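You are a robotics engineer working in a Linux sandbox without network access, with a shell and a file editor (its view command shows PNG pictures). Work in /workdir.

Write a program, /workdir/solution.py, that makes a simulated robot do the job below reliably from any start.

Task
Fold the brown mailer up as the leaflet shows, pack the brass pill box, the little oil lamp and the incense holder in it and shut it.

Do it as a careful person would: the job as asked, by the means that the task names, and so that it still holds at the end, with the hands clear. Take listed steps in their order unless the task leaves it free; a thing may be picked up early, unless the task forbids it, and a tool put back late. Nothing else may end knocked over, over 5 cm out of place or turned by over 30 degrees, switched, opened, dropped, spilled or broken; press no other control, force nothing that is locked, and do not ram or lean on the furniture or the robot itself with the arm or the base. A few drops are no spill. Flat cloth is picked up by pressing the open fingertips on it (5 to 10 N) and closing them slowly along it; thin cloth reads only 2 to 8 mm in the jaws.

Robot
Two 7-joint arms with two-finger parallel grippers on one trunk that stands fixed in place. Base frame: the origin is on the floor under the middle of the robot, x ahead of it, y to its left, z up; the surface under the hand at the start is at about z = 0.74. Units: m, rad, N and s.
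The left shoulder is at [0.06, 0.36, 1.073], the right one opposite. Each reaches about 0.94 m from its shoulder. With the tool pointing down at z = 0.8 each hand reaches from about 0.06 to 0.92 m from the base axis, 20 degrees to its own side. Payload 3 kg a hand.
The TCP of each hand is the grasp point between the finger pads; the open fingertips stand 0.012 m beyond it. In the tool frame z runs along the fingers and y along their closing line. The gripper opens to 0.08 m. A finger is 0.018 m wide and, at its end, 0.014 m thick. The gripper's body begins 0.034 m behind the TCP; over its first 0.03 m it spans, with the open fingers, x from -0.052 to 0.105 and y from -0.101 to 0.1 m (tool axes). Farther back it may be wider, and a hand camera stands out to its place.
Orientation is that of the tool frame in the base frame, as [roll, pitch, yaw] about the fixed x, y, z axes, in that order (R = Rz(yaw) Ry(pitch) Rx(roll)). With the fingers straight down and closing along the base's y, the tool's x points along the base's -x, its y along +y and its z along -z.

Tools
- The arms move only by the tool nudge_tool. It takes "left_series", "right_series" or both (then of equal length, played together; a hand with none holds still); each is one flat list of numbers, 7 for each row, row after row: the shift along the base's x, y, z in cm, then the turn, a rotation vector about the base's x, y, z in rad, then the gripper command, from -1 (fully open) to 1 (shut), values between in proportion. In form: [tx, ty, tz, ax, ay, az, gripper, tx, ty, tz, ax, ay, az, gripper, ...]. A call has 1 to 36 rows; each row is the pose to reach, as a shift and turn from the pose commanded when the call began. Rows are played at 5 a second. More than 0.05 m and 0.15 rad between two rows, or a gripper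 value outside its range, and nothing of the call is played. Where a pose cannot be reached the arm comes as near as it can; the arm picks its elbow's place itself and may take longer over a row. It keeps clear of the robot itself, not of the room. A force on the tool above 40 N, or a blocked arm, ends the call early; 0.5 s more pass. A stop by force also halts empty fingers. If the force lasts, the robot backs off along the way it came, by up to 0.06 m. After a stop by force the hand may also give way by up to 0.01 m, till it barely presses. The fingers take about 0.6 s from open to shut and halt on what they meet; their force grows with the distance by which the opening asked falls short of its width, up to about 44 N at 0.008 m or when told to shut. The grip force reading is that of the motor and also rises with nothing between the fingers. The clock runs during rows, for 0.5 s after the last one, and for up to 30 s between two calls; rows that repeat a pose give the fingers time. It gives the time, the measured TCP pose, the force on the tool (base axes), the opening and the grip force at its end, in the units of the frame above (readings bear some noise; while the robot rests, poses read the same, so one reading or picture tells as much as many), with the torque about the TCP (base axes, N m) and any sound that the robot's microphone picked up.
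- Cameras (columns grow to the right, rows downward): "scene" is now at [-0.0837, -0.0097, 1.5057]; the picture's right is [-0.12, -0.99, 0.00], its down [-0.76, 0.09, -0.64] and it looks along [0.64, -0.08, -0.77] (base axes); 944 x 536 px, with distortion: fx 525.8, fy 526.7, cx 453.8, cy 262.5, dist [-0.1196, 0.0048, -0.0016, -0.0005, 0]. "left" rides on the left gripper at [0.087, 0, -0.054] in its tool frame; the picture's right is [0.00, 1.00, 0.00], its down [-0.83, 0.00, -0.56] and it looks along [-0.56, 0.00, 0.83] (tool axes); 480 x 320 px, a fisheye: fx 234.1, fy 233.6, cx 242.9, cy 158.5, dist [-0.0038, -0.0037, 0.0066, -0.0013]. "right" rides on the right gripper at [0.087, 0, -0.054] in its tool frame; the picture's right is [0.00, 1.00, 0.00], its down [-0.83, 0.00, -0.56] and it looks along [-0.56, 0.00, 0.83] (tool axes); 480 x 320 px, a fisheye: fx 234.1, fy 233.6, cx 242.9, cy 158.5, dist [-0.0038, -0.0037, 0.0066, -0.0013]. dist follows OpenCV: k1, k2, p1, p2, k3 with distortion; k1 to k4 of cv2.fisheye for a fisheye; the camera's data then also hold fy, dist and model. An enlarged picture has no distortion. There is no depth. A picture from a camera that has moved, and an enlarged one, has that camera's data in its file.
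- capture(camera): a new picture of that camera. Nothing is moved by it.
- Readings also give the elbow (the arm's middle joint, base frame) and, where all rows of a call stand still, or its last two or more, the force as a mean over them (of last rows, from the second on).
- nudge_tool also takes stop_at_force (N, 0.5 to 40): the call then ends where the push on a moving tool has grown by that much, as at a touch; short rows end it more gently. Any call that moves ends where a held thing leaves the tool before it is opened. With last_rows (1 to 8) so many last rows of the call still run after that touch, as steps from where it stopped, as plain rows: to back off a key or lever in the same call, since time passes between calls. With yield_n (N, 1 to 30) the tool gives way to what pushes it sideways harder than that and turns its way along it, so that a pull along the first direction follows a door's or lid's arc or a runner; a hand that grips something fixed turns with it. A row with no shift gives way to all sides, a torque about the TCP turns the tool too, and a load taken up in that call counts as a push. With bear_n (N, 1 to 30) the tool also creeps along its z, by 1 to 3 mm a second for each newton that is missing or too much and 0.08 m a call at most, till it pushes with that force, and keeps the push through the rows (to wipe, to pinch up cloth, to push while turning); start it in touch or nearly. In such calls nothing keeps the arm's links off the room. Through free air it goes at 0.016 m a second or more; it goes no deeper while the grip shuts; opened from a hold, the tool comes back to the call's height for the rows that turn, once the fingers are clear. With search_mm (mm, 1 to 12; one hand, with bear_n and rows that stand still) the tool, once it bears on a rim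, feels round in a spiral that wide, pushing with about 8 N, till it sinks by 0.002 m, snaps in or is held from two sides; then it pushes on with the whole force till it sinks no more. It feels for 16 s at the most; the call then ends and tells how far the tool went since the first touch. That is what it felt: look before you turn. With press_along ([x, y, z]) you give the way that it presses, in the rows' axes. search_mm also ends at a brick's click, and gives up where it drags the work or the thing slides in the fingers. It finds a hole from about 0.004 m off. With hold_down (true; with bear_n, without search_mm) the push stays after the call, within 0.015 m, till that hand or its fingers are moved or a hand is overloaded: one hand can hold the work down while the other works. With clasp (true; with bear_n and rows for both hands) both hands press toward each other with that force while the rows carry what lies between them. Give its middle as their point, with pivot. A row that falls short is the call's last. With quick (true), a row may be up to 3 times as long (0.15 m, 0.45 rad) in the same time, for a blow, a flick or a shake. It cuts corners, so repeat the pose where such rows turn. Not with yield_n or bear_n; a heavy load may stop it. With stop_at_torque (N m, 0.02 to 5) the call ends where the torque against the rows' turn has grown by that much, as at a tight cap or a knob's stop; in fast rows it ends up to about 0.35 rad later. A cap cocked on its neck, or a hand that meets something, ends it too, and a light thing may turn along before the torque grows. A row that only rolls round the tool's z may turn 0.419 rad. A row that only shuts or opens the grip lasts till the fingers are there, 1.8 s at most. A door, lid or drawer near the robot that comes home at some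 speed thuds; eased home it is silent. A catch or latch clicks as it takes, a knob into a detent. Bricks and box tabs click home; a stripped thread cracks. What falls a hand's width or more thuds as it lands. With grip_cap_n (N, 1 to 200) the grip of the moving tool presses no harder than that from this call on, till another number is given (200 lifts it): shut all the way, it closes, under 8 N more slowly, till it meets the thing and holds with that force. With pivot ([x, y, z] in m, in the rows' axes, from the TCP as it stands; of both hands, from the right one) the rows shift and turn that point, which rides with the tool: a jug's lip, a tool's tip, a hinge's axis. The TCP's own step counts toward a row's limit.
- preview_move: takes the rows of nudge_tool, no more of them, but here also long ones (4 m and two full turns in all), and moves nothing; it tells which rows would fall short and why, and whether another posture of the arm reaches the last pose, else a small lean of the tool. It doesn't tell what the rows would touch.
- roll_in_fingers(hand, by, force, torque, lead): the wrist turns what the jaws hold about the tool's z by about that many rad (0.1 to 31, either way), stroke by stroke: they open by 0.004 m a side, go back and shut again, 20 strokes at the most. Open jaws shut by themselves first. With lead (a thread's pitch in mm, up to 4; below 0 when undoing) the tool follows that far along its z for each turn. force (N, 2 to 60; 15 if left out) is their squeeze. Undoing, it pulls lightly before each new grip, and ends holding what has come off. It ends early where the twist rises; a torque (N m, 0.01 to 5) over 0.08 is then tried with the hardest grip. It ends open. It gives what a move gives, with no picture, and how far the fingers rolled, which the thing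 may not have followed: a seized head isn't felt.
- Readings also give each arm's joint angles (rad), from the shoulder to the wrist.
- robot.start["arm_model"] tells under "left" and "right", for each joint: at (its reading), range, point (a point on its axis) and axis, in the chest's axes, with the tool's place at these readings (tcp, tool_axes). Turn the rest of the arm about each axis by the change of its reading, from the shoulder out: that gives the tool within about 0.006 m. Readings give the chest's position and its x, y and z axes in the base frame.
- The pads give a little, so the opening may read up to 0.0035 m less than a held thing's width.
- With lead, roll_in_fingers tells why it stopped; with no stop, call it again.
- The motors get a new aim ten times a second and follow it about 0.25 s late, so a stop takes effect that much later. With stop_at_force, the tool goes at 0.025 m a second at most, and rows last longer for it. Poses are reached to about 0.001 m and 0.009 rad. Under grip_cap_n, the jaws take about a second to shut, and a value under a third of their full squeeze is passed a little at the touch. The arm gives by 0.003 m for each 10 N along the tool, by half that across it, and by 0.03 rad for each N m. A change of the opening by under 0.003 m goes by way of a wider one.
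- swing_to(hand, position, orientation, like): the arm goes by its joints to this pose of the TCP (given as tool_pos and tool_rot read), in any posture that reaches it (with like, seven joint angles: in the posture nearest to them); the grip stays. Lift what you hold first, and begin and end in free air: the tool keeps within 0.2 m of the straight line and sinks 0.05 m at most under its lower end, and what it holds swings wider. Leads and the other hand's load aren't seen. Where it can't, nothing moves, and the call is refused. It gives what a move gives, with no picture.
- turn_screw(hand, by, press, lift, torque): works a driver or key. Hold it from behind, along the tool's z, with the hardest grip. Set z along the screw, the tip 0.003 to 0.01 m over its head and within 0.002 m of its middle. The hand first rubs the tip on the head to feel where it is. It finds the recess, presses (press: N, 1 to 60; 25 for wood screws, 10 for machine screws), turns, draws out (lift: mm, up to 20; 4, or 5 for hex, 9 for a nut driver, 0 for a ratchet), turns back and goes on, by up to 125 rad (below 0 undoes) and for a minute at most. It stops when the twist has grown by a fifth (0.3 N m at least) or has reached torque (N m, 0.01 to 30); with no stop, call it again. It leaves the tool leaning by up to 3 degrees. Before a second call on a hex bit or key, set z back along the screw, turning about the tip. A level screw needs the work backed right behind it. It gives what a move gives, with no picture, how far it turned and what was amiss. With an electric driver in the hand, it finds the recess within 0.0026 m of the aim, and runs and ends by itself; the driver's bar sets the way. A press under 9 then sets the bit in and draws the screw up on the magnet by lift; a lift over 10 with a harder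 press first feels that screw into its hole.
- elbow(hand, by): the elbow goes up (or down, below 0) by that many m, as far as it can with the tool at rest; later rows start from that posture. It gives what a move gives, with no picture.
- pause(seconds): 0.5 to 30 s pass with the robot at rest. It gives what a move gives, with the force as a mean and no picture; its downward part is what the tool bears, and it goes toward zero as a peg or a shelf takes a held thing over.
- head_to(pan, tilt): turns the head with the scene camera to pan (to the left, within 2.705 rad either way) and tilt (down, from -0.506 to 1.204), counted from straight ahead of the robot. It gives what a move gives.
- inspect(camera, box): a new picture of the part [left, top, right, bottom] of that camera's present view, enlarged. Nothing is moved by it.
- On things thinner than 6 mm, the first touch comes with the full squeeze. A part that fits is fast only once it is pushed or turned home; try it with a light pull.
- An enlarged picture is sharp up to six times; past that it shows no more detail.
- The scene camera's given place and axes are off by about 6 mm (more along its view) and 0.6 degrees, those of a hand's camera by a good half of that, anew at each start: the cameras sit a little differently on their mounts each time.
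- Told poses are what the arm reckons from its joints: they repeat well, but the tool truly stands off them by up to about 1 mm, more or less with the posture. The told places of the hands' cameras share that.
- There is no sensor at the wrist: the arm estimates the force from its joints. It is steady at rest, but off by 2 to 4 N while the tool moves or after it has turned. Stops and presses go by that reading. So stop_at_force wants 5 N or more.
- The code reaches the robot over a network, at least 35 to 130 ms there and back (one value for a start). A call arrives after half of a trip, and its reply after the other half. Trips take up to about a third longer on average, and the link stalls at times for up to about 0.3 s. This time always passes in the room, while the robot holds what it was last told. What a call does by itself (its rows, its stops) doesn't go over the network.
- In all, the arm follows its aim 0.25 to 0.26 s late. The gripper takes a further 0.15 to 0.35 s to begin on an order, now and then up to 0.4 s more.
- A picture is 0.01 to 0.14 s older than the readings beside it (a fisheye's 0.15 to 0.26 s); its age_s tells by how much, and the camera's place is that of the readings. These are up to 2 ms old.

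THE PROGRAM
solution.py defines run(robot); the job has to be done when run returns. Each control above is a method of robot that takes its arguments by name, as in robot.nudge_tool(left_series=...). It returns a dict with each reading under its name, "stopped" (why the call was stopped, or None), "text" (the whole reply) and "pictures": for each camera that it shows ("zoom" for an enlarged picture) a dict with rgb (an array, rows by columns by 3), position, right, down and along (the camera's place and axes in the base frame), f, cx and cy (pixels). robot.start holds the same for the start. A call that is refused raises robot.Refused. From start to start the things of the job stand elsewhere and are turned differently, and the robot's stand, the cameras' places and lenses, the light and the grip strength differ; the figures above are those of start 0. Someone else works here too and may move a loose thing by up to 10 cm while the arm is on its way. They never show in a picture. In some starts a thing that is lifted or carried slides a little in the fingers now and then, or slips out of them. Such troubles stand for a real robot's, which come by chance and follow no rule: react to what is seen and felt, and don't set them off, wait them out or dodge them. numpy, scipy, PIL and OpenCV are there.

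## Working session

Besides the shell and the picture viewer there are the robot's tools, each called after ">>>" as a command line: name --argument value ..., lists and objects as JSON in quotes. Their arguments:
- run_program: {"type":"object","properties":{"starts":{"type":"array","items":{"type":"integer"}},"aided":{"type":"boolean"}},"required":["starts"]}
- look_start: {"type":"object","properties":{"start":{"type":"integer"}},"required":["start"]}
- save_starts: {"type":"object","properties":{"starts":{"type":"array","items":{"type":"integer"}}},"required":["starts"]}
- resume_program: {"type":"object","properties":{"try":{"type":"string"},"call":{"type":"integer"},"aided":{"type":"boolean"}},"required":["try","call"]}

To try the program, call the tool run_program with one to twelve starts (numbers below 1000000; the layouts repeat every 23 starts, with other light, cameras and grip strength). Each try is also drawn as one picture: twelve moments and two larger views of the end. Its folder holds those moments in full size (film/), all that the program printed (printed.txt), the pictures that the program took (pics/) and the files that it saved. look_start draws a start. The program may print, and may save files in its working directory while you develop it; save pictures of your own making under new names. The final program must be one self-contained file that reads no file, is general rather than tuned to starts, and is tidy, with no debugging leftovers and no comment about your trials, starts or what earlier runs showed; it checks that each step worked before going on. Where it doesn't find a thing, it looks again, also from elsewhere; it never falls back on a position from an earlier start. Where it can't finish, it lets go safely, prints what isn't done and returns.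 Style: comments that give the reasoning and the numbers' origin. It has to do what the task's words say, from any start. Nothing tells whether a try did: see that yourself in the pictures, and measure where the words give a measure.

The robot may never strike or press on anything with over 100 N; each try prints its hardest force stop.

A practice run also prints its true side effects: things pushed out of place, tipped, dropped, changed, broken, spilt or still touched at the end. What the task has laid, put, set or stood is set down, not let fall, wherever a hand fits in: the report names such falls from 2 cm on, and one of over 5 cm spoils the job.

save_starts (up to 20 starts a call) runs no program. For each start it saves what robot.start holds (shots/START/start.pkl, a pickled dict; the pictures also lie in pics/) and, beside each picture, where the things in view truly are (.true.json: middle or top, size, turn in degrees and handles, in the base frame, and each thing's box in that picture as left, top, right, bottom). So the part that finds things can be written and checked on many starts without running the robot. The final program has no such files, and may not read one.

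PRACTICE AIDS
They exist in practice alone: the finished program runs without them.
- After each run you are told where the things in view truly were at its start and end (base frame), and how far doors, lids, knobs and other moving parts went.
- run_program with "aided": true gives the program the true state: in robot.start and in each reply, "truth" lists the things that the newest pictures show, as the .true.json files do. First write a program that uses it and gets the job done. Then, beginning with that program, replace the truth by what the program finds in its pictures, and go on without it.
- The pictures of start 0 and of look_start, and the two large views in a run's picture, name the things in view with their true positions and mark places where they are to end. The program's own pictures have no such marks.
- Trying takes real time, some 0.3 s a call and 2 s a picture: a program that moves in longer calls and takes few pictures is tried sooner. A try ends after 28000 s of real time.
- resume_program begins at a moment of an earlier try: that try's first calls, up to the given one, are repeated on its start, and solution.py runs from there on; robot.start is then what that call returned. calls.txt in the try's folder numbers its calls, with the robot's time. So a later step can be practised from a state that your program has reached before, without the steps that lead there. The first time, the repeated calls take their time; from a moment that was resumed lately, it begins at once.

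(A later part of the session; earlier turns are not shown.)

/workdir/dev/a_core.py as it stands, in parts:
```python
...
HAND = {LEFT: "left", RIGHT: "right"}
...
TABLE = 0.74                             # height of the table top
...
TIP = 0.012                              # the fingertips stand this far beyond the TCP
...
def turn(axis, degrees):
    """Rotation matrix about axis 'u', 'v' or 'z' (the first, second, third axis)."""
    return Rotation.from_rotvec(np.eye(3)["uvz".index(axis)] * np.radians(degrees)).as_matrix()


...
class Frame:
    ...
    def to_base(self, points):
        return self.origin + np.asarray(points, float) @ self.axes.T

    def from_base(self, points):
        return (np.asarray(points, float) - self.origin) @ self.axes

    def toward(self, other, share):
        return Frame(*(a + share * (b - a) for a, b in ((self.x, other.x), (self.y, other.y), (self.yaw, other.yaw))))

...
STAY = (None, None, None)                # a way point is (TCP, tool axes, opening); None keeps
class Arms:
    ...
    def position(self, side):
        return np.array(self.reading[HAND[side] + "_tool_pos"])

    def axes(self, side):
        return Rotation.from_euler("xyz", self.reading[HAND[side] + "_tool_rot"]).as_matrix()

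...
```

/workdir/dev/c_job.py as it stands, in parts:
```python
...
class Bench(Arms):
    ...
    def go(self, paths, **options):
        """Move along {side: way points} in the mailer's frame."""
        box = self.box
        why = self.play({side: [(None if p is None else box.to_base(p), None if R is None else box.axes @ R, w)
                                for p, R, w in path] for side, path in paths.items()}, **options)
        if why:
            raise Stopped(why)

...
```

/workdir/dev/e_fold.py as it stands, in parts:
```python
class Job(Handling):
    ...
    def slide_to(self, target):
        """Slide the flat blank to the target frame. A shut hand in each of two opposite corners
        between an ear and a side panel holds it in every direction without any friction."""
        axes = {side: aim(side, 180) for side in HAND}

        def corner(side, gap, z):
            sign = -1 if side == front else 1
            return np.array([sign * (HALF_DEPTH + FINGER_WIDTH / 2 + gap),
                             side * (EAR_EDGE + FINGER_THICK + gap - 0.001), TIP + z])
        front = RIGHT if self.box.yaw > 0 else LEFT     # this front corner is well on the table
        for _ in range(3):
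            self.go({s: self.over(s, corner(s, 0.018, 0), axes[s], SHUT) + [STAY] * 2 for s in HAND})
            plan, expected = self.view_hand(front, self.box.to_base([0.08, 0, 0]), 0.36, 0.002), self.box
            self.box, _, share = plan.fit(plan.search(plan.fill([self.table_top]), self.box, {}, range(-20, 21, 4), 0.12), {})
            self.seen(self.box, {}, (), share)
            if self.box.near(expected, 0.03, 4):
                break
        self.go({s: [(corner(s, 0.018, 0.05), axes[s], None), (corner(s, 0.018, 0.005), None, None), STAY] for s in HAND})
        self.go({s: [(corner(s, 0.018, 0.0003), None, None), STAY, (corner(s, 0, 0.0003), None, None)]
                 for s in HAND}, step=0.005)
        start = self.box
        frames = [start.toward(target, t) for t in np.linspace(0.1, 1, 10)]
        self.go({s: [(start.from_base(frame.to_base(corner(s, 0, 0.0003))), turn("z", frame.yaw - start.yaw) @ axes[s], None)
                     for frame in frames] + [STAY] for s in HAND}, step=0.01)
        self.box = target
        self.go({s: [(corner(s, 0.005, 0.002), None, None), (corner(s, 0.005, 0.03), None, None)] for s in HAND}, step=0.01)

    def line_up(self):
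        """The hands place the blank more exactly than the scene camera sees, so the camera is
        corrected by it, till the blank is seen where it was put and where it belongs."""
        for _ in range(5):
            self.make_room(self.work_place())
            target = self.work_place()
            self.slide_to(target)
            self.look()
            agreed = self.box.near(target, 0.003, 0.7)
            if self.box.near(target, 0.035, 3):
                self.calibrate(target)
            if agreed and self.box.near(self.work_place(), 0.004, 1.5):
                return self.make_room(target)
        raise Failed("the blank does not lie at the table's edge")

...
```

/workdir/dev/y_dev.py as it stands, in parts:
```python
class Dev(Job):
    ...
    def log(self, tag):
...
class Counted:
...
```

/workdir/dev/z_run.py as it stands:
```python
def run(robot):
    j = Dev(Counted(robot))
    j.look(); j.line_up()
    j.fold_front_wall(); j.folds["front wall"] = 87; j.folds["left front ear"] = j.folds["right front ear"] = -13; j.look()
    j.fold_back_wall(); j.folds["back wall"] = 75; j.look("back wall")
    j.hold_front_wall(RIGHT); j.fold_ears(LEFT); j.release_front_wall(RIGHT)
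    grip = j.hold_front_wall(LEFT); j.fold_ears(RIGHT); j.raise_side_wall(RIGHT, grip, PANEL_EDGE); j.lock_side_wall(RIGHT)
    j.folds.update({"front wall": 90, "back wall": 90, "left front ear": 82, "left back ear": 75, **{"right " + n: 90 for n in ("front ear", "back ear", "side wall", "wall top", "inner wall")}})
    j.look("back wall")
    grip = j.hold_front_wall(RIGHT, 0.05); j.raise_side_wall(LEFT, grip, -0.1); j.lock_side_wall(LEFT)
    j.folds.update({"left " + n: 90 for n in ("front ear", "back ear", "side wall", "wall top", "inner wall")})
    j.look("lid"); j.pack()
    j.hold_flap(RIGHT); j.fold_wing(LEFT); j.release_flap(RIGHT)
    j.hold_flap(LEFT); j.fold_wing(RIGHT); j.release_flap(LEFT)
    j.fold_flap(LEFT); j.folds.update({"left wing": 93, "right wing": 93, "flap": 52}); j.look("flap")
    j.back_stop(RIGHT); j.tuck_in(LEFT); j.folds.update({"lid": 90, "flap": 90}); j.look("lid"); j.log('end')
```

```bash
cd /workdir; cat dev/b_sight.py
```

```text
# The mailer, measured in pictures and by touch. Its frame has the origin on the table under the
# middle of the floor; u runs from the front wall to the lid.
CARD = 0.003
HALF_DEPTH, HALF_WIDTH, WALL = 0.0565, 0.0983, 0.063
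EAR_HINGE, EAR_EDGE, PANEL_EDGE = 0.095, 0.148, 0.23
LID_HINGE, FLAP_HINGE, WING_HINGE, WING_EDGE = 0.1192, 0.229, 0.088, 0.142


def rectangle(u0, u1, v0, v1):
    return [(u0, v0), (u1, v0), (u1, v1), (u0, v1)]


def blank_panels():
    """{panel: (the panel it hangs on, a point of its crease, the crease's direction, outline)}"""
    panels = {
        "floor": (None, (0, 0), (0, 0), rectangle(-HALF_DEPTH, HALF_DEPTH, -HALF_WIDTH, HALF_WIDTH)),
        "front wall": ("floor", (-HALF_DEPTH, 0), (0, 1), rectangle(-HALF_DEPTH - WALL, -HALF_DEPTH, -EAR_HINGE, EAR_HINGE)),
        "back wall": ("floor", (HALF_DEPTH, 0), (0, -1), rectangle(HALF_DEPTH, LID_HINGE, -EAR_HINGE, EAR_HINGE)),
        "lid": ("back wall", (LID_HINGE, 0), (0, -1), rectangle(LID_HINGE, FLAP_HINGE, -WING_HINGE, WING_HINGE)),
        "flap": ("lid", (FLAP_HINGE, 0), (0, -1), [(FLAP_HINGE, -0.083), (0.273, -0.083), (0.287, -0.068),
                                                   (0.287, 0.068), (0.273, 0.083), (FLAP_HINGE, 0.083)])}
    ear = [(0.06, EAR_HINGE), (0.06, EAR_EDGE), (0.102, EAR_EDGE), (0.116, 0.125), (0.117, EAR_HINGE)]
    wing = [(0.122, WING_HINGE), (0.125, 0.101), (0.135, 0.116), (0.15, 0.13), (0.17, WING_EDGE),
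            (0.205, WING_EDGE), (0.224, WING_HINGE)]
    for side, hand in HAND.items():
        for name, parent, outline in (
                ("front ear", "front wall", [(-u, v) for u, v in ear]), ("back ear", "back wall", ear),
                ("wing", "lid", wing), ("side wall", "floor", rectangle(-0.058, 0.058, HALF_WIDTH, 0.1614)),
                ("wall top", hand + " side wall", rectangle(-0.055, 0.055, 0.1614, 0.1681)),
                ("inner wall", hand + " wall top", [(-0.0545, 0.1681), (0.0545, 0.1681), (0.051, PANEL_EDGE), (-0.051, PANEL_EDGE)])):
            panels[hand + " " + name] = (parent, (0, side * outline[0][1]), (side, 0), [(u, side * v) for u, v in outline])
    return panels


PANELS = blank_panels()


def placements(folds):
    """{panel: (rotation, shift)} from the flat blank to the mailer with these folds (degrees)."""
    placed = {None: (np.eye(3), np.zeros(3))}
    for name, (parent, point, direction, _) in PANELS.items():
        bend = Rotation.from_rotvec(np.array([*direction, 0]) * np.radians(folds.get(name, 0))).as_matrix()
        crease, (R, shift) = np.array([*point, CARD / 2]), placed[parent]
        placed[name] = R @ bend, shift + R @ (crease - bend @ crease)
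    return placed


def project(picture, points):
    """Pixels of points of the base frame, by OpenCV's lens models."""
    axes = np.array([picture["right"], picture["down"], picture["along"]])
    x, y, z = np.moveaxis((points - picture["position"]) @ axes.T, -1, 0)
    k, r = picture["dist"], np.hypot(x, y) + 1e-9
    angle = np.arctan2(r, z)
    if picture["model"] == "fisheye":
        scale = angle * np.polyval([*k[::-1], 1], angle ** 2) / r
        x, y = x * scale, y * scale
    else:
        x, y, r2 = x / z, y / z, (r / z) ** 2
        scale = np.polyval([k[4], k[1], k[0], 1], r2)
        x, y = (x * scale + 2 * k[2] * x * y + k[3] * (r2 + 2 * x * x),
                y * scale + 2 * k[3] * x * y + k[2] * (r2 + 2 * y * y))
    pixels = np.stack([picture["f"] * x + picture["cx"], picture["fy"] * y + picture["cy"]], -1)
    # Beyond about 1 rad from the axis the polynomials no longer describe the lenses.
    return np.where(angle[..., None] < 1.0, pixels, -10).astype(np.float32)


class Plan:
    """A picture redrawn as a map of a level plane, with x along its columns and y along its rows.
    Whatever stands above the plane lies on the map like a shadow cast from the camera."""

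    def __init__(self, picture, low, high, pixel, height=0.0):
        self.low, self.pixel, self.z = np.array(low, float), pixel, TABLE + height
        self.camera = np.array(picture["position"])
        self.grid = np.stack(np.meshgrid(*(np.arange(a, b, pixel) for a, b in zip(low, high))), -1)
        pixels = project(picture, np.dstack([self.grid, np.full(self.grid.shape[:2], self.z)]))
        rgb = cv2.GaussianBlur(picture["rgb"].astype(np.float32), (0, 0), 0.6)
        red, green, blue = np.moveaxis(cv2.remap(rgb, pixels, None, cv2.INTER_LINEAR), -1, 0)
        # Shares of the brightness do not change in shadow. Green leads by about 0.08 on the table,
        # by 0 on the white arms and by -0.07 on card and brass; a colour cast shifts all alike.
        total = red + green + blue + 20
        lead = np.minimum(green - red, green - blue) / total
        level = np.median(lead[lead > 0.035]) if (lead > 0.035).any() else 0.08
        self.brown = np.clip(np.maximum((level - lead) / 0.15, (total - 600) / 100), 0, 1).astype(np.float32)   # glare too
        self.table = self.brown < 0.3
        self.blue = (blue - np.maximum(red, green)) / total > 0.06

    def pixels(self, xy):
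        return (np.asarray(xy) - self.low) / self.pixel

    def sample(self, image, xy):
        at = self.pixels(xy)
        return map_coordinates(image.astype(np.float32), [at[..., 1], at[..., 0]], order=1)

    def shadow(self, points):
        rays = points - self.camera
        return self.camera[:2] + rays[..., :2] * (self.z - self.camera[2]) / rays[..., 2:]

    def lifted(self, xy, height):
        """Where a point at this height above the table is whose shadow lies at xy."""
        return self.camera[:2] + (xy - self.camera[:2]) * (self.camera[2] - TABLE - height) / (self.camera[2] - self.z)

    def fill(self, outlines):
        mask = np.zeros(self.table.shape, np.uint8)
        for outline in outlines:
            cv2.fillPoly(mask, [np.round(self.pixels(outline) * 16).astype(np.int32)], 1, shift=4)
        return mask > 0

    def distance(self, mask):
        """Every pixel's distance from the mask."""
        return cv2.distanceTransform((~mask).astype(np.uint8), cv2.DIST_L2, 5) * self.pixel

    def blobs(self, mask, thinnest):
        """The connected parts of the mask that are at least this thick."""
        core = self.distance(~mask) > thinnest / 2
        count, labels = cv2.connectedComponents((self.distance(core) <= thinnest / 2).astype(np.uint8))
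        return [labels == i for i in range(1, count)]

    def faces(self, frame, folds):
        """The shadows of both faces of every panel: {(panel, face): outline}."""
        placed = placements(folds)
        return {(name, z): self.shadow(frame.to_base(np.array([(*p, z) for p in panel[3]]) @ placed[name][0].T + placed[name][1]))
                for name, panel in PANELS.items() for z in (0, CARD)}

    def silhouette(self, frame, folds):
        return self.fill(self.faces(frame, folds).values())

    def table_top(self):
        """The outline of the table: the hull of all large green areas."""
        green = [self.grid[blob] for blob in self.blobs(self.table, 0.04)]
        return cv2.convexHull(np.vstack(green).astype(np.float32))[:, 0] if green else None

    def front_edge(self):
        """The table's front edge as (x at y = 0, slope); the card that hangs over it is an outlier."""
        green = np.any(self.blobs(self.table, 0.01), axis=0)
        rows = np.flatnonzero(green.any(1) & (abs(self.grid[:, 0, 1]) < 0.45))
        x, y = self.grid[rows, green[rows].argmax(1)].T
        return least_squares(lambda q: q[0] + q[1] * y - x + self.pixel / 2, [np.percentile(x, 30), 0], loss="cauchy", f_scale=0.002).x

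    def evidence(self, ground):
        """On the ground 1 for card and -1 for bare table; 0 for all else."""
        return (ground * np.where(self.table, -1, self.brown > 0.7)).astype(np.float32)

    def search(self, ground, frame, folds, turns, reach):
        """The frame within reach, and turned by one of these angles, whose silhouette fits best."""
        margin, best = int(reach / self.pixel), (-np.inf, frame)
        evidence = np.pad(self.evidence(ground), margin)
        for angle in turns:
            mask = self.silhouette(Frame(frame.x, frame.y, frame.yaw + angle), folds).astype(np.uint8)
            left, top, width, height = cv2.boundingRect(mask)
            window = evidence[top:top + height + 2 * margin, left:left + width + 2 * margin]
            scores = cv2.matchTemplate(window, mask[top:top + height, left:left + width].astype(np.float32), cv2.TM_CCORR)
            _, score, _, at = cv2.minMaxLoc(scores)
            if score > best[0]:
                best = score, Frame(*(np.array([frame.x, frame.y]) + (np.array(at) - margin) * self.pixel), frame.yaw + angle)
        return best[1]

    def fit(self, frame, folds, free=()):
        """Refine the frame and the free folds, so that the silhouette lies on the steps from card
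        to table. Returns both and the share of the silhouette's rim that lies on such a step."""
        def model(q):
            return Frame(*q[:3]), {**folds, **dict(zip(free, q[3:]))}

        def rim(q):
            """Ten points on each edge of each face, and their edges' directions."""
            corners = list(self.faces(*model(q)).values())
            start, edge = np.vstack(corners), np.vstack([np.roll(c, -1, 0) - c for c in corners])
            return (start[:, None] + np.linspace(0.08, 0.92, 10)[:, None] * edge[:, None]).reshape(-1, 2), edge.repeat(10, 0)
        guess = q = np.array([frame.x, frame.y, frame.yaw, *(folds.get(name, 0) for name in free)])
        for reach in (0.02, 0.012, 0.006):
            points, edges = rim(q)
            length = np.linalg.norm(edges, axis=1) + 1e-9
            normals = edges[:, ::-1] * [1, -1] / length[:, None]
            inside = self.silhouette(*model(q))
            ahead, behind = (self.sample(inside, points + s * 1.5 * self.pixel * normals) > 0.5 for s in (1, -1))
            on_rim = np.flatnonzero(ahead != behind)
            outward = (normals * np.where(behind, 1, -1)[:, None])[on_rim]
            offsets = np.arange(-reach, reach, 0.0005)
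            lines = points[on_rim, None] + offsets[:, None] * outward[:, None]
            drop = self.sample(self.brown, lines - 0.004 * outward[:, None]) - self.sample(self.brown, lines + 0.004 * outward[:, None])
            peak = np.maximum(drop - 0.8 * drop.max(1, keepdims=True), 0) * (abs(offsets - offsets[drop.argmax(1), None]) < 0.004) + 1e-9
            steps = points[on_rim] + ((peak @ offsets) / peak.sum(1))[:, None] * outward
            found = drop.max(1) > 0.45

            def misses(q):
                return ((rim(q)[0][on_rim] - steps) * outward).sum(1)
            # Long edges count for more. A weak pull toward the guess settles what no edge shows.
            weights = found * np.sqrt(length[on_rim] / 0.1)
            scale = np.array([0.001, 0.001, 0.5] + [1] * len(free))
            q = least_squares(lambda q: np.r_[weights * misses(q), 2e-5 * (q - guess) / scale], q,
                              loss="cauchy", f_scale=reach / 6, x_scale=scale).x
        return (*model(q), np.average(found & (abs(misses(q)) < 0.004), weights=length[on_rim]))

    def things(self, ground, card):
        """Middles of the small brass things on the ground, apart from the card."""
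        places = []
        for blob in self.blobs(ground & ~self.table & (self.distance(card) > 0.006), 0.012):
            # A thing covers some 15 to 25 square cm, or less where the card hides it.
            if 0.0005 < blob.sum() * self.pixel ** 2 < 0.004 and np.mean(self.brown[blob] > 0.7) > 0.3:
                places.append(self.lifted(self.grid[blob].mean(0), 0.013))
        return places

    def identify(self, xy):
        """From a close view: (which thing is near xy, its middle, the heading of its spout or None)."""
        ring = self.grid[self.blue & (np.linalg.norm(self.grid - xy, axis=-1) < 0.035)]
        if len(ring) * self.pixel ** 2 > 0.00015:
            return PILL_BOX, self.lifted(np.array(cv2.minEnclosingCircle(ring.astype(np.float32))[0]), 0.019), None
        # The walls of the other two look green, so what is not green is the rim seen from above.
        angles, radii = np.radians(np.arange(0, 360, 5)), np.arange(0.01, 0.04, 0.0005)
        rays = np.c_[np.cos(angles), np.sin(angles)]
        for _ in range(2):
            outside = self.sample(self.brown, xy + radii[:, None] * rays[:, None]) < 0.35
            ends = outside.any(1)
            if ends.mean() < 0.6:
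                return None
            rim = (xy + radii[outside.argmax(1), None] * rays)[ends]
            circle = least_squares(lambda q: np.linalg.norm(rim - q[:2], axis=1) - q[2], [*xy, 0.02], loss="cauchy", f_scale=0.0005)
            xy = circle.x[:2]
        bulge = np.maximum(circle.fun - 0.002, 0)
        if np.count_nonzero(bulge) >= 4:
            spout = bulge @ (rim - xy)
            return LAMP, self.lifted(xy, 0.021), np.degrees(np.arctan2(spout[1], spout[0]))
        return HOLDER, self.lifted(xy, 0.009), None
```

```bash
cd /workdir; ls . dev; cat dev/mk.sh; cat dev/z_t.py; cat dev/mont.py; cat runs/044_start17/printed.txt | head -40; tail -30 runs/043_start17/printed.txt
```

```text
.:
__pycache__
dev
pics
runs
shots
solution.py
start0

dev:
a_core.py
b_sight.py
c_job.py
c_test.py
clear.py
d_things.py
e1.py
e2.py
e3.py
e4.py
e5.py
e6.py
e6b.py
e7.py
e8.py
e9.py
e_fold.py
kin.py
lib0.py
lib1.py
mk.sh
mont.py
old
outl.py
t.py
t2.py
t3.py
t4.py
t5.py
t6.py
t7.py
t8.py
topview.py
y_dev.py
z_run.py
z_t.py
#!/bin/bash
cd /workdir/dev; cat a_core.py b_sight.py c_job.py d_things.py e_fold.py y_dev.py ${1:-z_run.py} > /workdir/solution.py; python -m pyflakes /workdir/solution.py 2>/dev/null; python -m py_compile /workdir/solution.py


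def run(robot):
    j = Dev(Counted(robot, 62)); j.box = Frame(0.442, 0.045, 13.3)
    def show(tag):
        print(tag, *('%s z=%.1f F=%s' % (HAND[s], (j.position(s)[2] - TABLE - TIP) * 1e3, j.force(s).round(1)) for s in HAND), j.reading['stopped'])
    base = {s: j.at(s) for s in HAND}
    def to(z, d=0):
        j.play({s: [(j.box.to_base([base[s][0] - s * d, base[s][1] - s * d, TIP + z]), None, None), STAY, STAY] for s in HAND}, step=0.005); show('z%.1f d%.0f' % (z * 1e3, d * 1e3))
    show('start')
    for z in (0.003, 0.0015, 0.0003, -0.001, -0.002, 0.0003): to(z)
    for d in (0.005, 0.01, 0.015, 0.018): to(0.0003, d)
    for i in range(3):
        to(0.005, 0); 
        j.play({s: [(j.box.to_base([base[s][0], base[s][1], TIP + 0.0003]), None, None), STAY, (j.box.to_base([base[s][0] - s * .016, base[s][1] - s * .016, TIP + 0.0003]), None, None)] for s in HAND}, step=0.005); show('again')
import sys,glob,cv2,numpy as np
# mont.py run [cols] [width] [filter...]  -> pics/m.png
run=glob.glob(f'/workdir/runs/{sys.argv[1]}*')[0]; cols=int(sys.argv[2]) if len(sys.argv)>2 else 3; W=int(sys.argv[3]) if len(sys.argv)>3 else 600
flt=sys.argv[4:]
fs=sorted(glob.glob(run+'/pics/*.png'))
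if flt==['film']: fs=sorted(glob.glob(run+'/film/*.png'))
elif flt: fs=[f for f in fs if any(x in f.split('/')[-1] for x in flt)]
else: fs=[f for f in fs if '/000_' not in f]
H=int(W*536/944); ims=[]
for f in fs:
    im=cv2.imread(f); s=min(W/im.shape[1],H/im.shape[0]); im=cv2.resize(im,None,fx=s,fy=s,interpolation=cv2.INTER_AREA if s<1 else cv2.INTER_CUBIC)
    c=np.zeros((H,W,3),np.uint8); c[:im.shape[0],:im.shape[1]]=im[:H,:W]
    cv2.putText(c,f.split('/')[-1][:-4],(4,16),0,0.55,(0,255,255),2); ims.append(c)
while len(ims)%cols: ims.append(np.zeros((H,W,3),np.uint8))
cv2.imwrite('/workdir/pics/m.png',np.vstack([np.hstack(ims[i:i+cols]) for i in range(0,len(ims),cols)])); print(len(fs))
start left z=5.0 F=[1.2 1.8 1.2] right z=4.7 F=[ 2.5 -2.5  0.6] None
z3.0 d0 left z=3.0 F=[0.  1.4 1.6] right z=3.5 F=[ 2.5 -2.1  1.5] None
z1.5 d0 left z=2.0 F=[-0.2  2.   1. ] right z=1.8 F=[ 2.7 -2.4  1.7] None
z0.3 d0 left z=0.4 F=[0.  1.8 0.8] right z=0.9 F=[ 2.7 -2.7  1.9] None
z-1.0 d0 left z=0.4 F=[-0.   2.4  3.3] right z=0.6 F=[ 1.8 -3.1  4.4] None
z-2.0 d0 left z=0.4 F=[-0.6  2.6  6.1] right z=0.5 F=[ 0.9 -3.5  7.3] None
z0.3 d0 left z=0.4 F=[0.4 1.8 0.9] right z=0.6 F=[ 2.2 -2.8  1.7] None
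z0.3 d5 left z=0.5 F=[0.3 2.8 0. ] right z=0.5 F=[ 2.5 -1.3 -0.7] stopped in row 4 (right hand): the force on the tool passed its limit at 40 N (the readings are from after the stop); the commanded pose is now the measured one
z0.3 d10 left z=0.5 F=[1.4 2.8 0.6] right z=0.5 F=[ 2.6 -2.4  0.6] None
z0.3 d15 left z=0.6 F=[0.9 2.7 0.3] right z=0.7 F=[ 2.8 -1.6  2.7] None
z0.3 d18 left z=0.6 F=[ 0.4  5.3 -0.7] right z=0.6 F=[ 1.7 -4.5  2.9] None
z5.0 d0 left z=5.0 F=[0.1 0.4 0.4] right z=5.1 F=[ 1.5 -0.9  0.1] None
again left z=0.7 F=[0.2 1.5 0.4] right z=0.6 F=[ 0.5 -1.2  1.5] stopped in row 7 (right hand): the force on the tool passed its limit at 40 N (the readings are from after the stop); the commanded pose is now the measured one
z5.0 d0 left z=4.8 F=[0.6 0.1 0.5] right z=5.0 F=[ 0.4  0.1 -0.2] None
again left z=0.6 F=[0.8 0.9 0.7] right z=0.5 F=[ 0.2 -2.9  1.5] stopped in row 5 (right hand): the force on the tool passed its limit at 40 N (the readings are from after the stop); the commanded pose is now the measured one
z5.0 d0 left z=4.9 F=[-0.1  0.5 -0.5] right z=4.9 F=[ 0.8 -2.3  0.8] None
again left z=0.8 F=[-0.8  1.1 -0.7] right z=0.7 F=[ 3.4 -1.2  0.3] stopped in row 7 (right hand): the force on the tool passed its limit at 40 N (the readings are from after the stop); the commanded pose is now the measured one
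exam oil lamp True [0.628, -0.236] cam [8.1, -5.6] err [-8.1, 7.0]
gripped oil lamp | l F0,1,0 w78 r F1,0,0 w0 | box 9,8 y-1  #25
trying again: the fingers missed the oil lamp
seen 0.438,0.037,13.7 share 0.76 err -7.3,-10.0,0.7 #29
exam oil lamp True [0.657, -0.279] cam [-3.2, -1.3] err [-1.2, 2.5]
gripped oil lamp | l F1,1,0 w78 r F-1,0,-2 w41 | box 9,8 y-1  #36
seen 0.438,0.037,13.7 share 0.77 err -7.0,-9.9,0.7 #44
exam incense holder True [0.405, -0.184] cam [-1.9, -1.7] err [-0.3, 0.2]
gripped incense holder | l F0,1,-1 w78 r F1,-2,-1 w39 | box 9,8 y-1  #51
seen 0.438,0.037,13.7 share 0.77 err -7.2,-10.0,0.7 #59
seen 0.442,0.045,13.3 share 0.28 err -2.8,-2.0,0.3 #61
Traceback (most recent call last):
  File "solution.py", line 976, in run
    j.look(); j.line_up()
              ~~~~~~~~~^^
  File "solution.py", line 679, in line_up
    self.slide_to(target)
    ~~~~~~~~~~~~~^^^^^^^^
  File "solution.py", line 664, in slide_to
    self.go({s: [(corner(s, 0.018, 0.0003), None, None), STAY, (corner(s, 0, 0.0003), None, None)]
    ~~~~~~~^^^^^^^^^^^^^^^^^^^^^^^^^^^^^^^^^^^^^^^^^^^^^^^^^^^^^^^^^^^^^^^^^^^^^^^^^^^^^^^^^^^^^^^
  File "solution.py", line 402, in go
    raise Stopped(why)
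<run_path>.Stopped: stopped in row 5 (right hand): the force on the tool passed its limit at 40 N (the readings are from after the stop); the commanded pose is now the measured one
```

```bash
cd /workdir/dev; python - <<'EOF'
s=open('e_fold.py').read()
a=s.index("        self.go({s: [(corner(s, 0.018, 0.05), axes[s], None)")
b=s.index("    def line_up(self):")
s=s[:a]+'''        self.go({s: [(corner(s, 0.018, 0.05), axes[s], None), (corner(s, 0.018, 0.005), None, None), STAY] for s in HAND})
        self.go({s: [(corner(s, 0.018, -0.001), None, None), STAY, STAY] for s in HAND}, step=0.002)
        # Fingertips that scrape along the table trip the force stop, so they glide 1 mm over where they touched it.
        z = {s: self.position(s)[2] - TABLE - TIP + 0.001 for s in HAND}
        self.log('touch %s' % z)
        self.go({s: [(corner(s, 0.018, z[s] + 0.002), None, None), (corner(s, 0.018, z[s]), None, None), STAY, (corner(s, 0, z[s]), None, None)]
                 for s in HAND}, step=0.005)
        start = self.box
        frames = [start.toward(target, t) for t in np.linspace(0.1, 1, 10)]
        self.go({s: [(start.from_base(frame.to_base(corner(s, 0, z[s]))), turn("z", frame.yaw - start.yaw) @ axes[s], None)
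                     for frame in frames] + [STAY] for s in HAND}, step=0.01)
        self.box = target
        self.go({s: [(corner(s, 0.005, 0.004), None, None), (corner(s, 0.005, 0.03), None, None)] for s in HAND}, step=0.01)
        self.log('slid')

'''+s[b:]
open('e_fold.py','w').write(s)
s=open('y_dev.py').read()
open('y_dev.py','w').write(s)
s=open('z_run.py').read()
open('z_full.py','w').write(s)
open('z_t.py','w').write(s.replace("Counted(robot)","Counted(robot, 59)"))
EOF
./mk.sh z_t.py
```

```text
(no output)
```

>>> resume_program --try "043_start17" --call 59 --aided true

```text
start 17: the program crashed; ended at 114 s after 6 calls; force stops 1, the hardest at 40 N; side effects: none; picture: runs/045_start17/film.png
truly, at the start (base frame, m): brown mailer middle [0.445, 0.047, 0.741], turned -77.0 degrees; brass pill box middle [0.493, 0.33, 0.751], turned -109.0 degrees; brown mailer inside top [0.448, 0.048, 0.743], turned -77.0 degrees; little oil lamp middle [0.636, -0.243, 0.75], turned 165.0 degrees; incense holder middle [0.405, -0.184, 0.751], turned 43.0 degrees; brown mailer right inner wall middle [0.49, -0.147, 0.741], turned to 0.0 degrees (shut 90.0, open 0.0); brown mailer right wall top middle [0.482, -0.113, 0.741], turned to 0.0 degrees (shut 90.0, open 0.0); brown mailer right outer wall middle [0.474, -0.079, 0.741], turned to -0.0 degrees (shut 90.0, open 0.0); brown mailer left back ear middle [0.501, 0.184, 0.741], turned to 0.0 degrees (shut 90.0, open 0.0); brown mailer left wall top middle [0.407, 0.208, 0.741], turned to 0.0 degrees (shut 90.0, open 0.0); brown mailer left outer wall middle [0.415, 0.174, 0.741], turned to -0.0 degrees (shut 90.0, open 0.0); brown mailer right back ear middle [0.556, -0.05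, 0.741], turned to 0.0 degrees (shut 90.0, open 0.0); brown mailer left inner wall middle [0.399, 0.241, 0.741], turned to 0.0 degrees (shut 90.0, open 0.0); brown mailer right front ear middle [0.388, -0.09, 0.741], turned to -0.0 degrees (shut 90.0, open 0.0); brown mailer left lid wing middle [0.589, 0.194, 0.741], turned to 0.0 degrees (shut 90.0, open 0.0); brown mailer back wall middle [0.53, 0.067, 0.741], turned to -0.0 degrees (shut 90.0, open 0.0)
truly, at the end (base frame, m): brown mailer middle [0.445, 0.047, 0.741], turned -77.0 degrees; brass pill box middle [0.512, 0.331, 0.751], turned -109.0 degrees; brown mailer inside top [0.448, 0.048, 0.743], turned -77.0 degrees; little oil lamp middle [0.658, -0.326, 0.75], turned 104.0 degrees; incense holder middle [0.519, -0.327, 0.751], turned 43.0 degrees; brown mailer left back ear middle [0.501, 0.184, 0.741], turned to 0.0 degrees (shut 90.0, open 0.0); brown mailer right front ear middle [0.388, -0.09, 0.741], turned to -0.0 degrees (shut 90.0, open 0.0); brown mailer left wall top middle [0.407, 0.208, 0.741], turned to 0.0 degrees (shut 90.0, open 0.0); brown mailer left inner wall middle [0.399, 0.241, 0.741], turned to 0.0 degrees (shut 90.0, open 0.0); brown mailer right wall top middle [0.482, -0.113, 0.741], turned to 0.0 degrees (shut 90.0, open 0.0); brown mailer right inner wall middle [0.49, -0.147, 0.741], turned to 0.0 degrees (shut 90.0, open 0.0); brown mailer left outer wall middle [0.415, 0.174, 0.741], turned to -0.0 degrees (shut 90.0, open 0.0); brown mailer right outer wall middle [0.474, -0.079, 0.741], turned to -0.0 degrees (shut 90.0, open 0.0); brown mailer left lid wing middle [0.589, 0.194, 0.741], turned to 0.0 degrees (shut 90.0, open 0.0); brown mailer left front ear middle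 [0.333, 0.144, 0.741], turned to -0.0 degrees (shut 90.0, open 0.0); brown mailer back wall middle [0.53, 0.067, 0.741], turned to -0.0 degrees (shut 90.0, open 0.0)
truly, parts that move: brown mailer right inner wall turns from 90 (shut) to 0 (open) degrees: 0 at the start, 0 to 0 on the way, 0 at the end; brown mailer right wall top turns from 90 (shut) to 0 (open) degrees: 0 at the start, 0 to 0 on the way, 0 at the end; brown mailer right outer wall turns from 90 (shut) to 0 (open) degrees: -0 at the start, -0 to -0 on the way, -0 at the end; brown mailer left back ear turns from 90 (shut) to 0 (open) degrees: 0 at the start, 0 to 0 on the way, 0 at the end; brown mailer left wall top turns from 90 (shut) to 0 (open) degrees: 0 at the start, 0 to 0 on the way, 0 at the end; brown mailer left outer wall turns from 90 (shut) to 0 (open) degrees: -0 at the start, -0 to -0 on the way, -0 at the end; brown mailer right back ear turns from 90 (shut) to 0 (open) degrees: 0 at the start, 0 to 0 on the way, 0 at the end; brown mailer left inner wall turns from 90 (shut) to 0 (open) degrees: 0 at the start, 0 to 0 on the way, 0 at the end
seen 0.618,-0.010,10.6 share 0.06 err 172.7,-56.8,-2.4 #61
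seen 0.438,0.037,13.7 share 0.76 err -7.2,-10.0,0.7 #61
seen 0.442,0.045,13.4 share 0.26 err -3.3,-1.8,0.4 #63
Traceback (most recent call last):
  File "solution.py", line 981, in run
    j.look(); j.line_up()
              ~~~~~~~~~^^
  File "solution.py", line 684, in line_up
    self.slide_to(target)
    ~~~~~~~~~~~~~^^^^^^^^
  File "solution.py", line 664, in slide_to
    self.go({s: [(corner(s, 0.018, -0.001), None, None), STAY, STAY] for s in HAND}, step=0.002)
    ~~~~~~~^^^^^^^^^^^^^^^^^^^^^^^^^^^^^^^^^^^^^^^^^^^^^^^^^^^^^^^^^^^^^^^^^^^^^^^^^^^^^^^^^^^^^
  File "solution.py", line 402, in go
    raise Stopped(why)
<run_path>.Stopped: stopped in row 5 (left hand): the force on the tool passed its limit at 40 N (the readings are from after the stop); the commanded pose is now the measured one
```

```bash
cd /workdir/dev; python - <<'EOF'
s=open('e_fold.py').read()
a=s.index("        self.go({s: [(corner(s, 0.018, 0.05), axes[s], None)")
b=s.index("    def line_up(self):")
s=s[:a]+'''        # Fingertips that scrape along the table trip the force stop, so they glide at half the card's height.
        z = 0.0017
        self.go({s: [(corner(s, 0.018, 0.05), axes[s], None), (corner(s, 0.018, 0.006), None, None), STAY] for s in HAND})
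        self.go({s: [(corner(s, 0.018, z), None, None), STAY] for s in HAND}, step=0.002)
        self.go({s: [(corner(s, 0, z), None, None)] for s in HAND}, step=0.005)
        start = self.box
        frames = [start.toward(target, t) for t in np.linspace(0.1, 1, 10)]
        self.go({s: [(start.from_base(frame.to_base(corner(s, 0, z))), turn("z", frame.yaw - start.yaw) @ axes[s], None)
                     for frame in frames] + [STAY] for s in HAND}, step=0.01)
        self.box = target
        self.log('z %s' % [round((self.position(s)[2] - TABLE - TIP) * 1e3, 1) for s in HAND])
        self.go({s: [(corner(s, 0.005, 0.004), None, None), (corner(s, 0.005, 0.03), None, None)] for s in HAND}, step=0.01)

'''+s[b:]
open('e_fold.py','w').write(s)
EOF
./mk.sh z_t.py
```

```text
(no output)
```

>>> resume_program --try "043_start17" --call 59 --aided true

```text
start 17: the program crashed; ended at 145 s after 23 calls; force stops 0; side effects: none; picture: runs/046_start17/film.png
truly, at the start (base frame, m): brown mailer middle [0.445, 0.047, 0.741], turned -77.0 degrees; brass pill box middle [0.493, 0.33, 0.751], turned -109.0 degrees; brown mailer inside top [0.448, 0.048, 0.743], turned -77.0 degrees; little oil lamp middle [0.636, -0.243, 0.75], turned 165.0 degrees; incense holder middle [0.405, -0.184, 0.751], turned 43.0 degrees; brown mailer right inner wall middle [0.49, -0.147, 0.741], turned to 0.0 degrees (shut 90.0, open 0.0); brown mailer right wall top middle [0.482, -0.113, 0.741], turned to 0.0 degrees (shut 90.0, open 0.0); brown mailer right outer wall middle [0.474, -0.079, 0.741], turned to -0.0 degrees (shut 90.0, open 0.0); brown mailer left back ear middle [0.501, 0.184, 0.741], turned to 0.0 degrees (shut 90.0, open 0.0);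 brown mailer left wall top middle [0.407, 0.208, 0.741], turned to 0.0 degrees (shut 90.0, open 0.0); brown mailer left outer wall middle [0.415, 0.174, 0.741], turned to -0.0 degrees (shut 90.0, open 0.0); brown mailer right back ear middle [0.556, -0.05, 0.741], turned to 0.0 degrees (shut 90.0, open 0.0); brown mailer left inner wall middle [0.399, 0.241, 0.741], turned to 0.0 degrees (shut 90.0, open 0.0); brown mailer right front ear middle [0.388, -0.09, 0.741], turned to -0.0 degrees (shut 90.0, open 0.0); brown mailer left lid wing middle [0.589, 0.194, 0.741], turned to 0.0 degrees (shut 90.0, open 0.0); brown mailer back wall middle [0.53, 0.067, 0.741], turned to -0.0 degrees (shut 90.0, open 0.0)
truly, at the end (base frame, m): brown mailer middle [0.445, 0.001, 0.741], turned -89.0 degrees; brass pill box middle [0.512, 0.331, 0.751], turned -109.0 degrees; brown mailer inside top [0.449, 0.001, 0.743], turned -89.0 degrees; little oil lamp middle [0.658, -0.326, 0.75], turned 104.0 degrees; incense holder middle [0.519, -0.327, 0.751], turned 43.0 degrees; brown mailer right inner wall middle [0.447, -0.198, 0.742], turned to -0.0 degrees (shut 90.0, open 0.0); brown mailer right wall top middle [0.447, -0.164, 0.742], turned to -0.0 degrees (shut 90.0, open 0.0); brown mailer right front ear middle [0.359, -0.12, 0.742], turned to 1.4 degrees (shut 90.0, open 0.0); brown mailer right outer wall middle [0.446, -0.129, 0.742], turned to 0.0 degrees (shut 90.0, open 0.0); brown mailer right back ear middle [0.533, -0.118, 0.742], turned to 0.0 degrees (shut 90.0, open 0.0); brown mailer left inner wall middle [0.442, 0.2, 0.742], turned to 0.0 degrees (shut 90.0, open 0.0); brown mailer left wall top middle [0.443, 0.166, 0.742], turned to 0.1 degrees (shut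 90.0, open 0.0); brown mailer right lid wing middle [0.621, -0.107, 0.742], turned to 0.0 degrees (shut 90.0, open 0.0); brown mailer front wall middle [0.357, 0.0, 0.742], turned to 0.0 degrees (shut 90.0, open 0.0); brown mailer left outer wall middle [0.443, 0.131, 0.742], turned to 0.0 degrees (shut 90.0, open 0.0)
truly, parts that move: brown mailer right inner wall turns from 90 (shut) to 0 (open) degrees: 0 at the start, 0 to 0 on the way, -0 at the end; brown mailer right wall top turns from 90 (shut) to 0 (open) degrees: 0 at the start, 0 to 0 on the way, -0 at the end; brown mailer right outer wall turns from 90 (shut) to 0 (open) degrees: -0 at the start, -0 to -0 on the way, 0 at the end; brown mailer left back ear turns from 90 (shut) to 0 (open) degrees: 0 at the start, 0 to 1 on the way, 1 at the end; brown mailer left wall top turns from 90 (shut) to 0 (open) degrees: 0 at the start, 0 to 0.1 on the way, 0.1 at the end; brown mailer left outer wall turns from 90 (shut) to 0 (open) degrees: -0 at the start, -0 to -0 on the way, 0 at the end; brown mailer right back ear turns from 90 (shut) to 0 (open) degrees: 0 at the start, 0 to 0 on the way, 0 at the end; brown mailer left inner wall turns from 90 (shut) to 0 (open) degrees: 0 at the start, 0 to 0 on the way, 0 at the end
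seen 0.617,-0.010,10.3 share 0.06 err 172.1,-56.9,-2.7 #61
seen 0.438,0.037,13.7 share 0.77 err -7.2,-10.0,0.7 #61
seen 0.442,0.045,13.3 share 0.28 err -2.9,-2.3,0.3 #63
z [np.float64(1.5), np.float64(1.4)] | l F1,6,0 w0 r F-1,-4,0 w0 | box 1,1 y1  #67
seen 0.430,-0.009,1.2 share 0.80 err -6.8,-9.7,0.2 #70
seen 0.432,-0.001,0.8 share 0.24 err -4.6,-2.1,-0.2 #73
z [np.float64(1.2), np.float64(1.2)] | l F1,5,0 w0 r F0,-7,-1 w0 | box 3,1 y1  #77
seen 0.444,0.000,0.3 share 0.79 err -1.1,-0.7,-0.7 #80
Traceback (most recent call last):
  File "solution.py", line 980, in run
    j.fold_front_wall(); j.folds["front wall"] = 87; j.folds["left front ear"] = j.folds["right front ear"] = -13; j.look()
    ~~~~~~~~~~~~~~~~~^^
  File "solution.py", line 704, in fold_front_wall
    self.go({RIGHT: self.over(RIGHT, [-0.16, -0.2], aim(RIGHT, 180, back=-35), width)})
    ~~~~~~~^^^^^^^^^^^^^^^^^^^^^^^^^^^^^^^^^^^^^^^^^^^^^^^^^^^^^^^^^^^^^^^^^^^^^^^^^^^^
  File "solution.py", line 402, in go
    raise Stopped(why)
<run_path>.Stopped: a pose is out of reach
```

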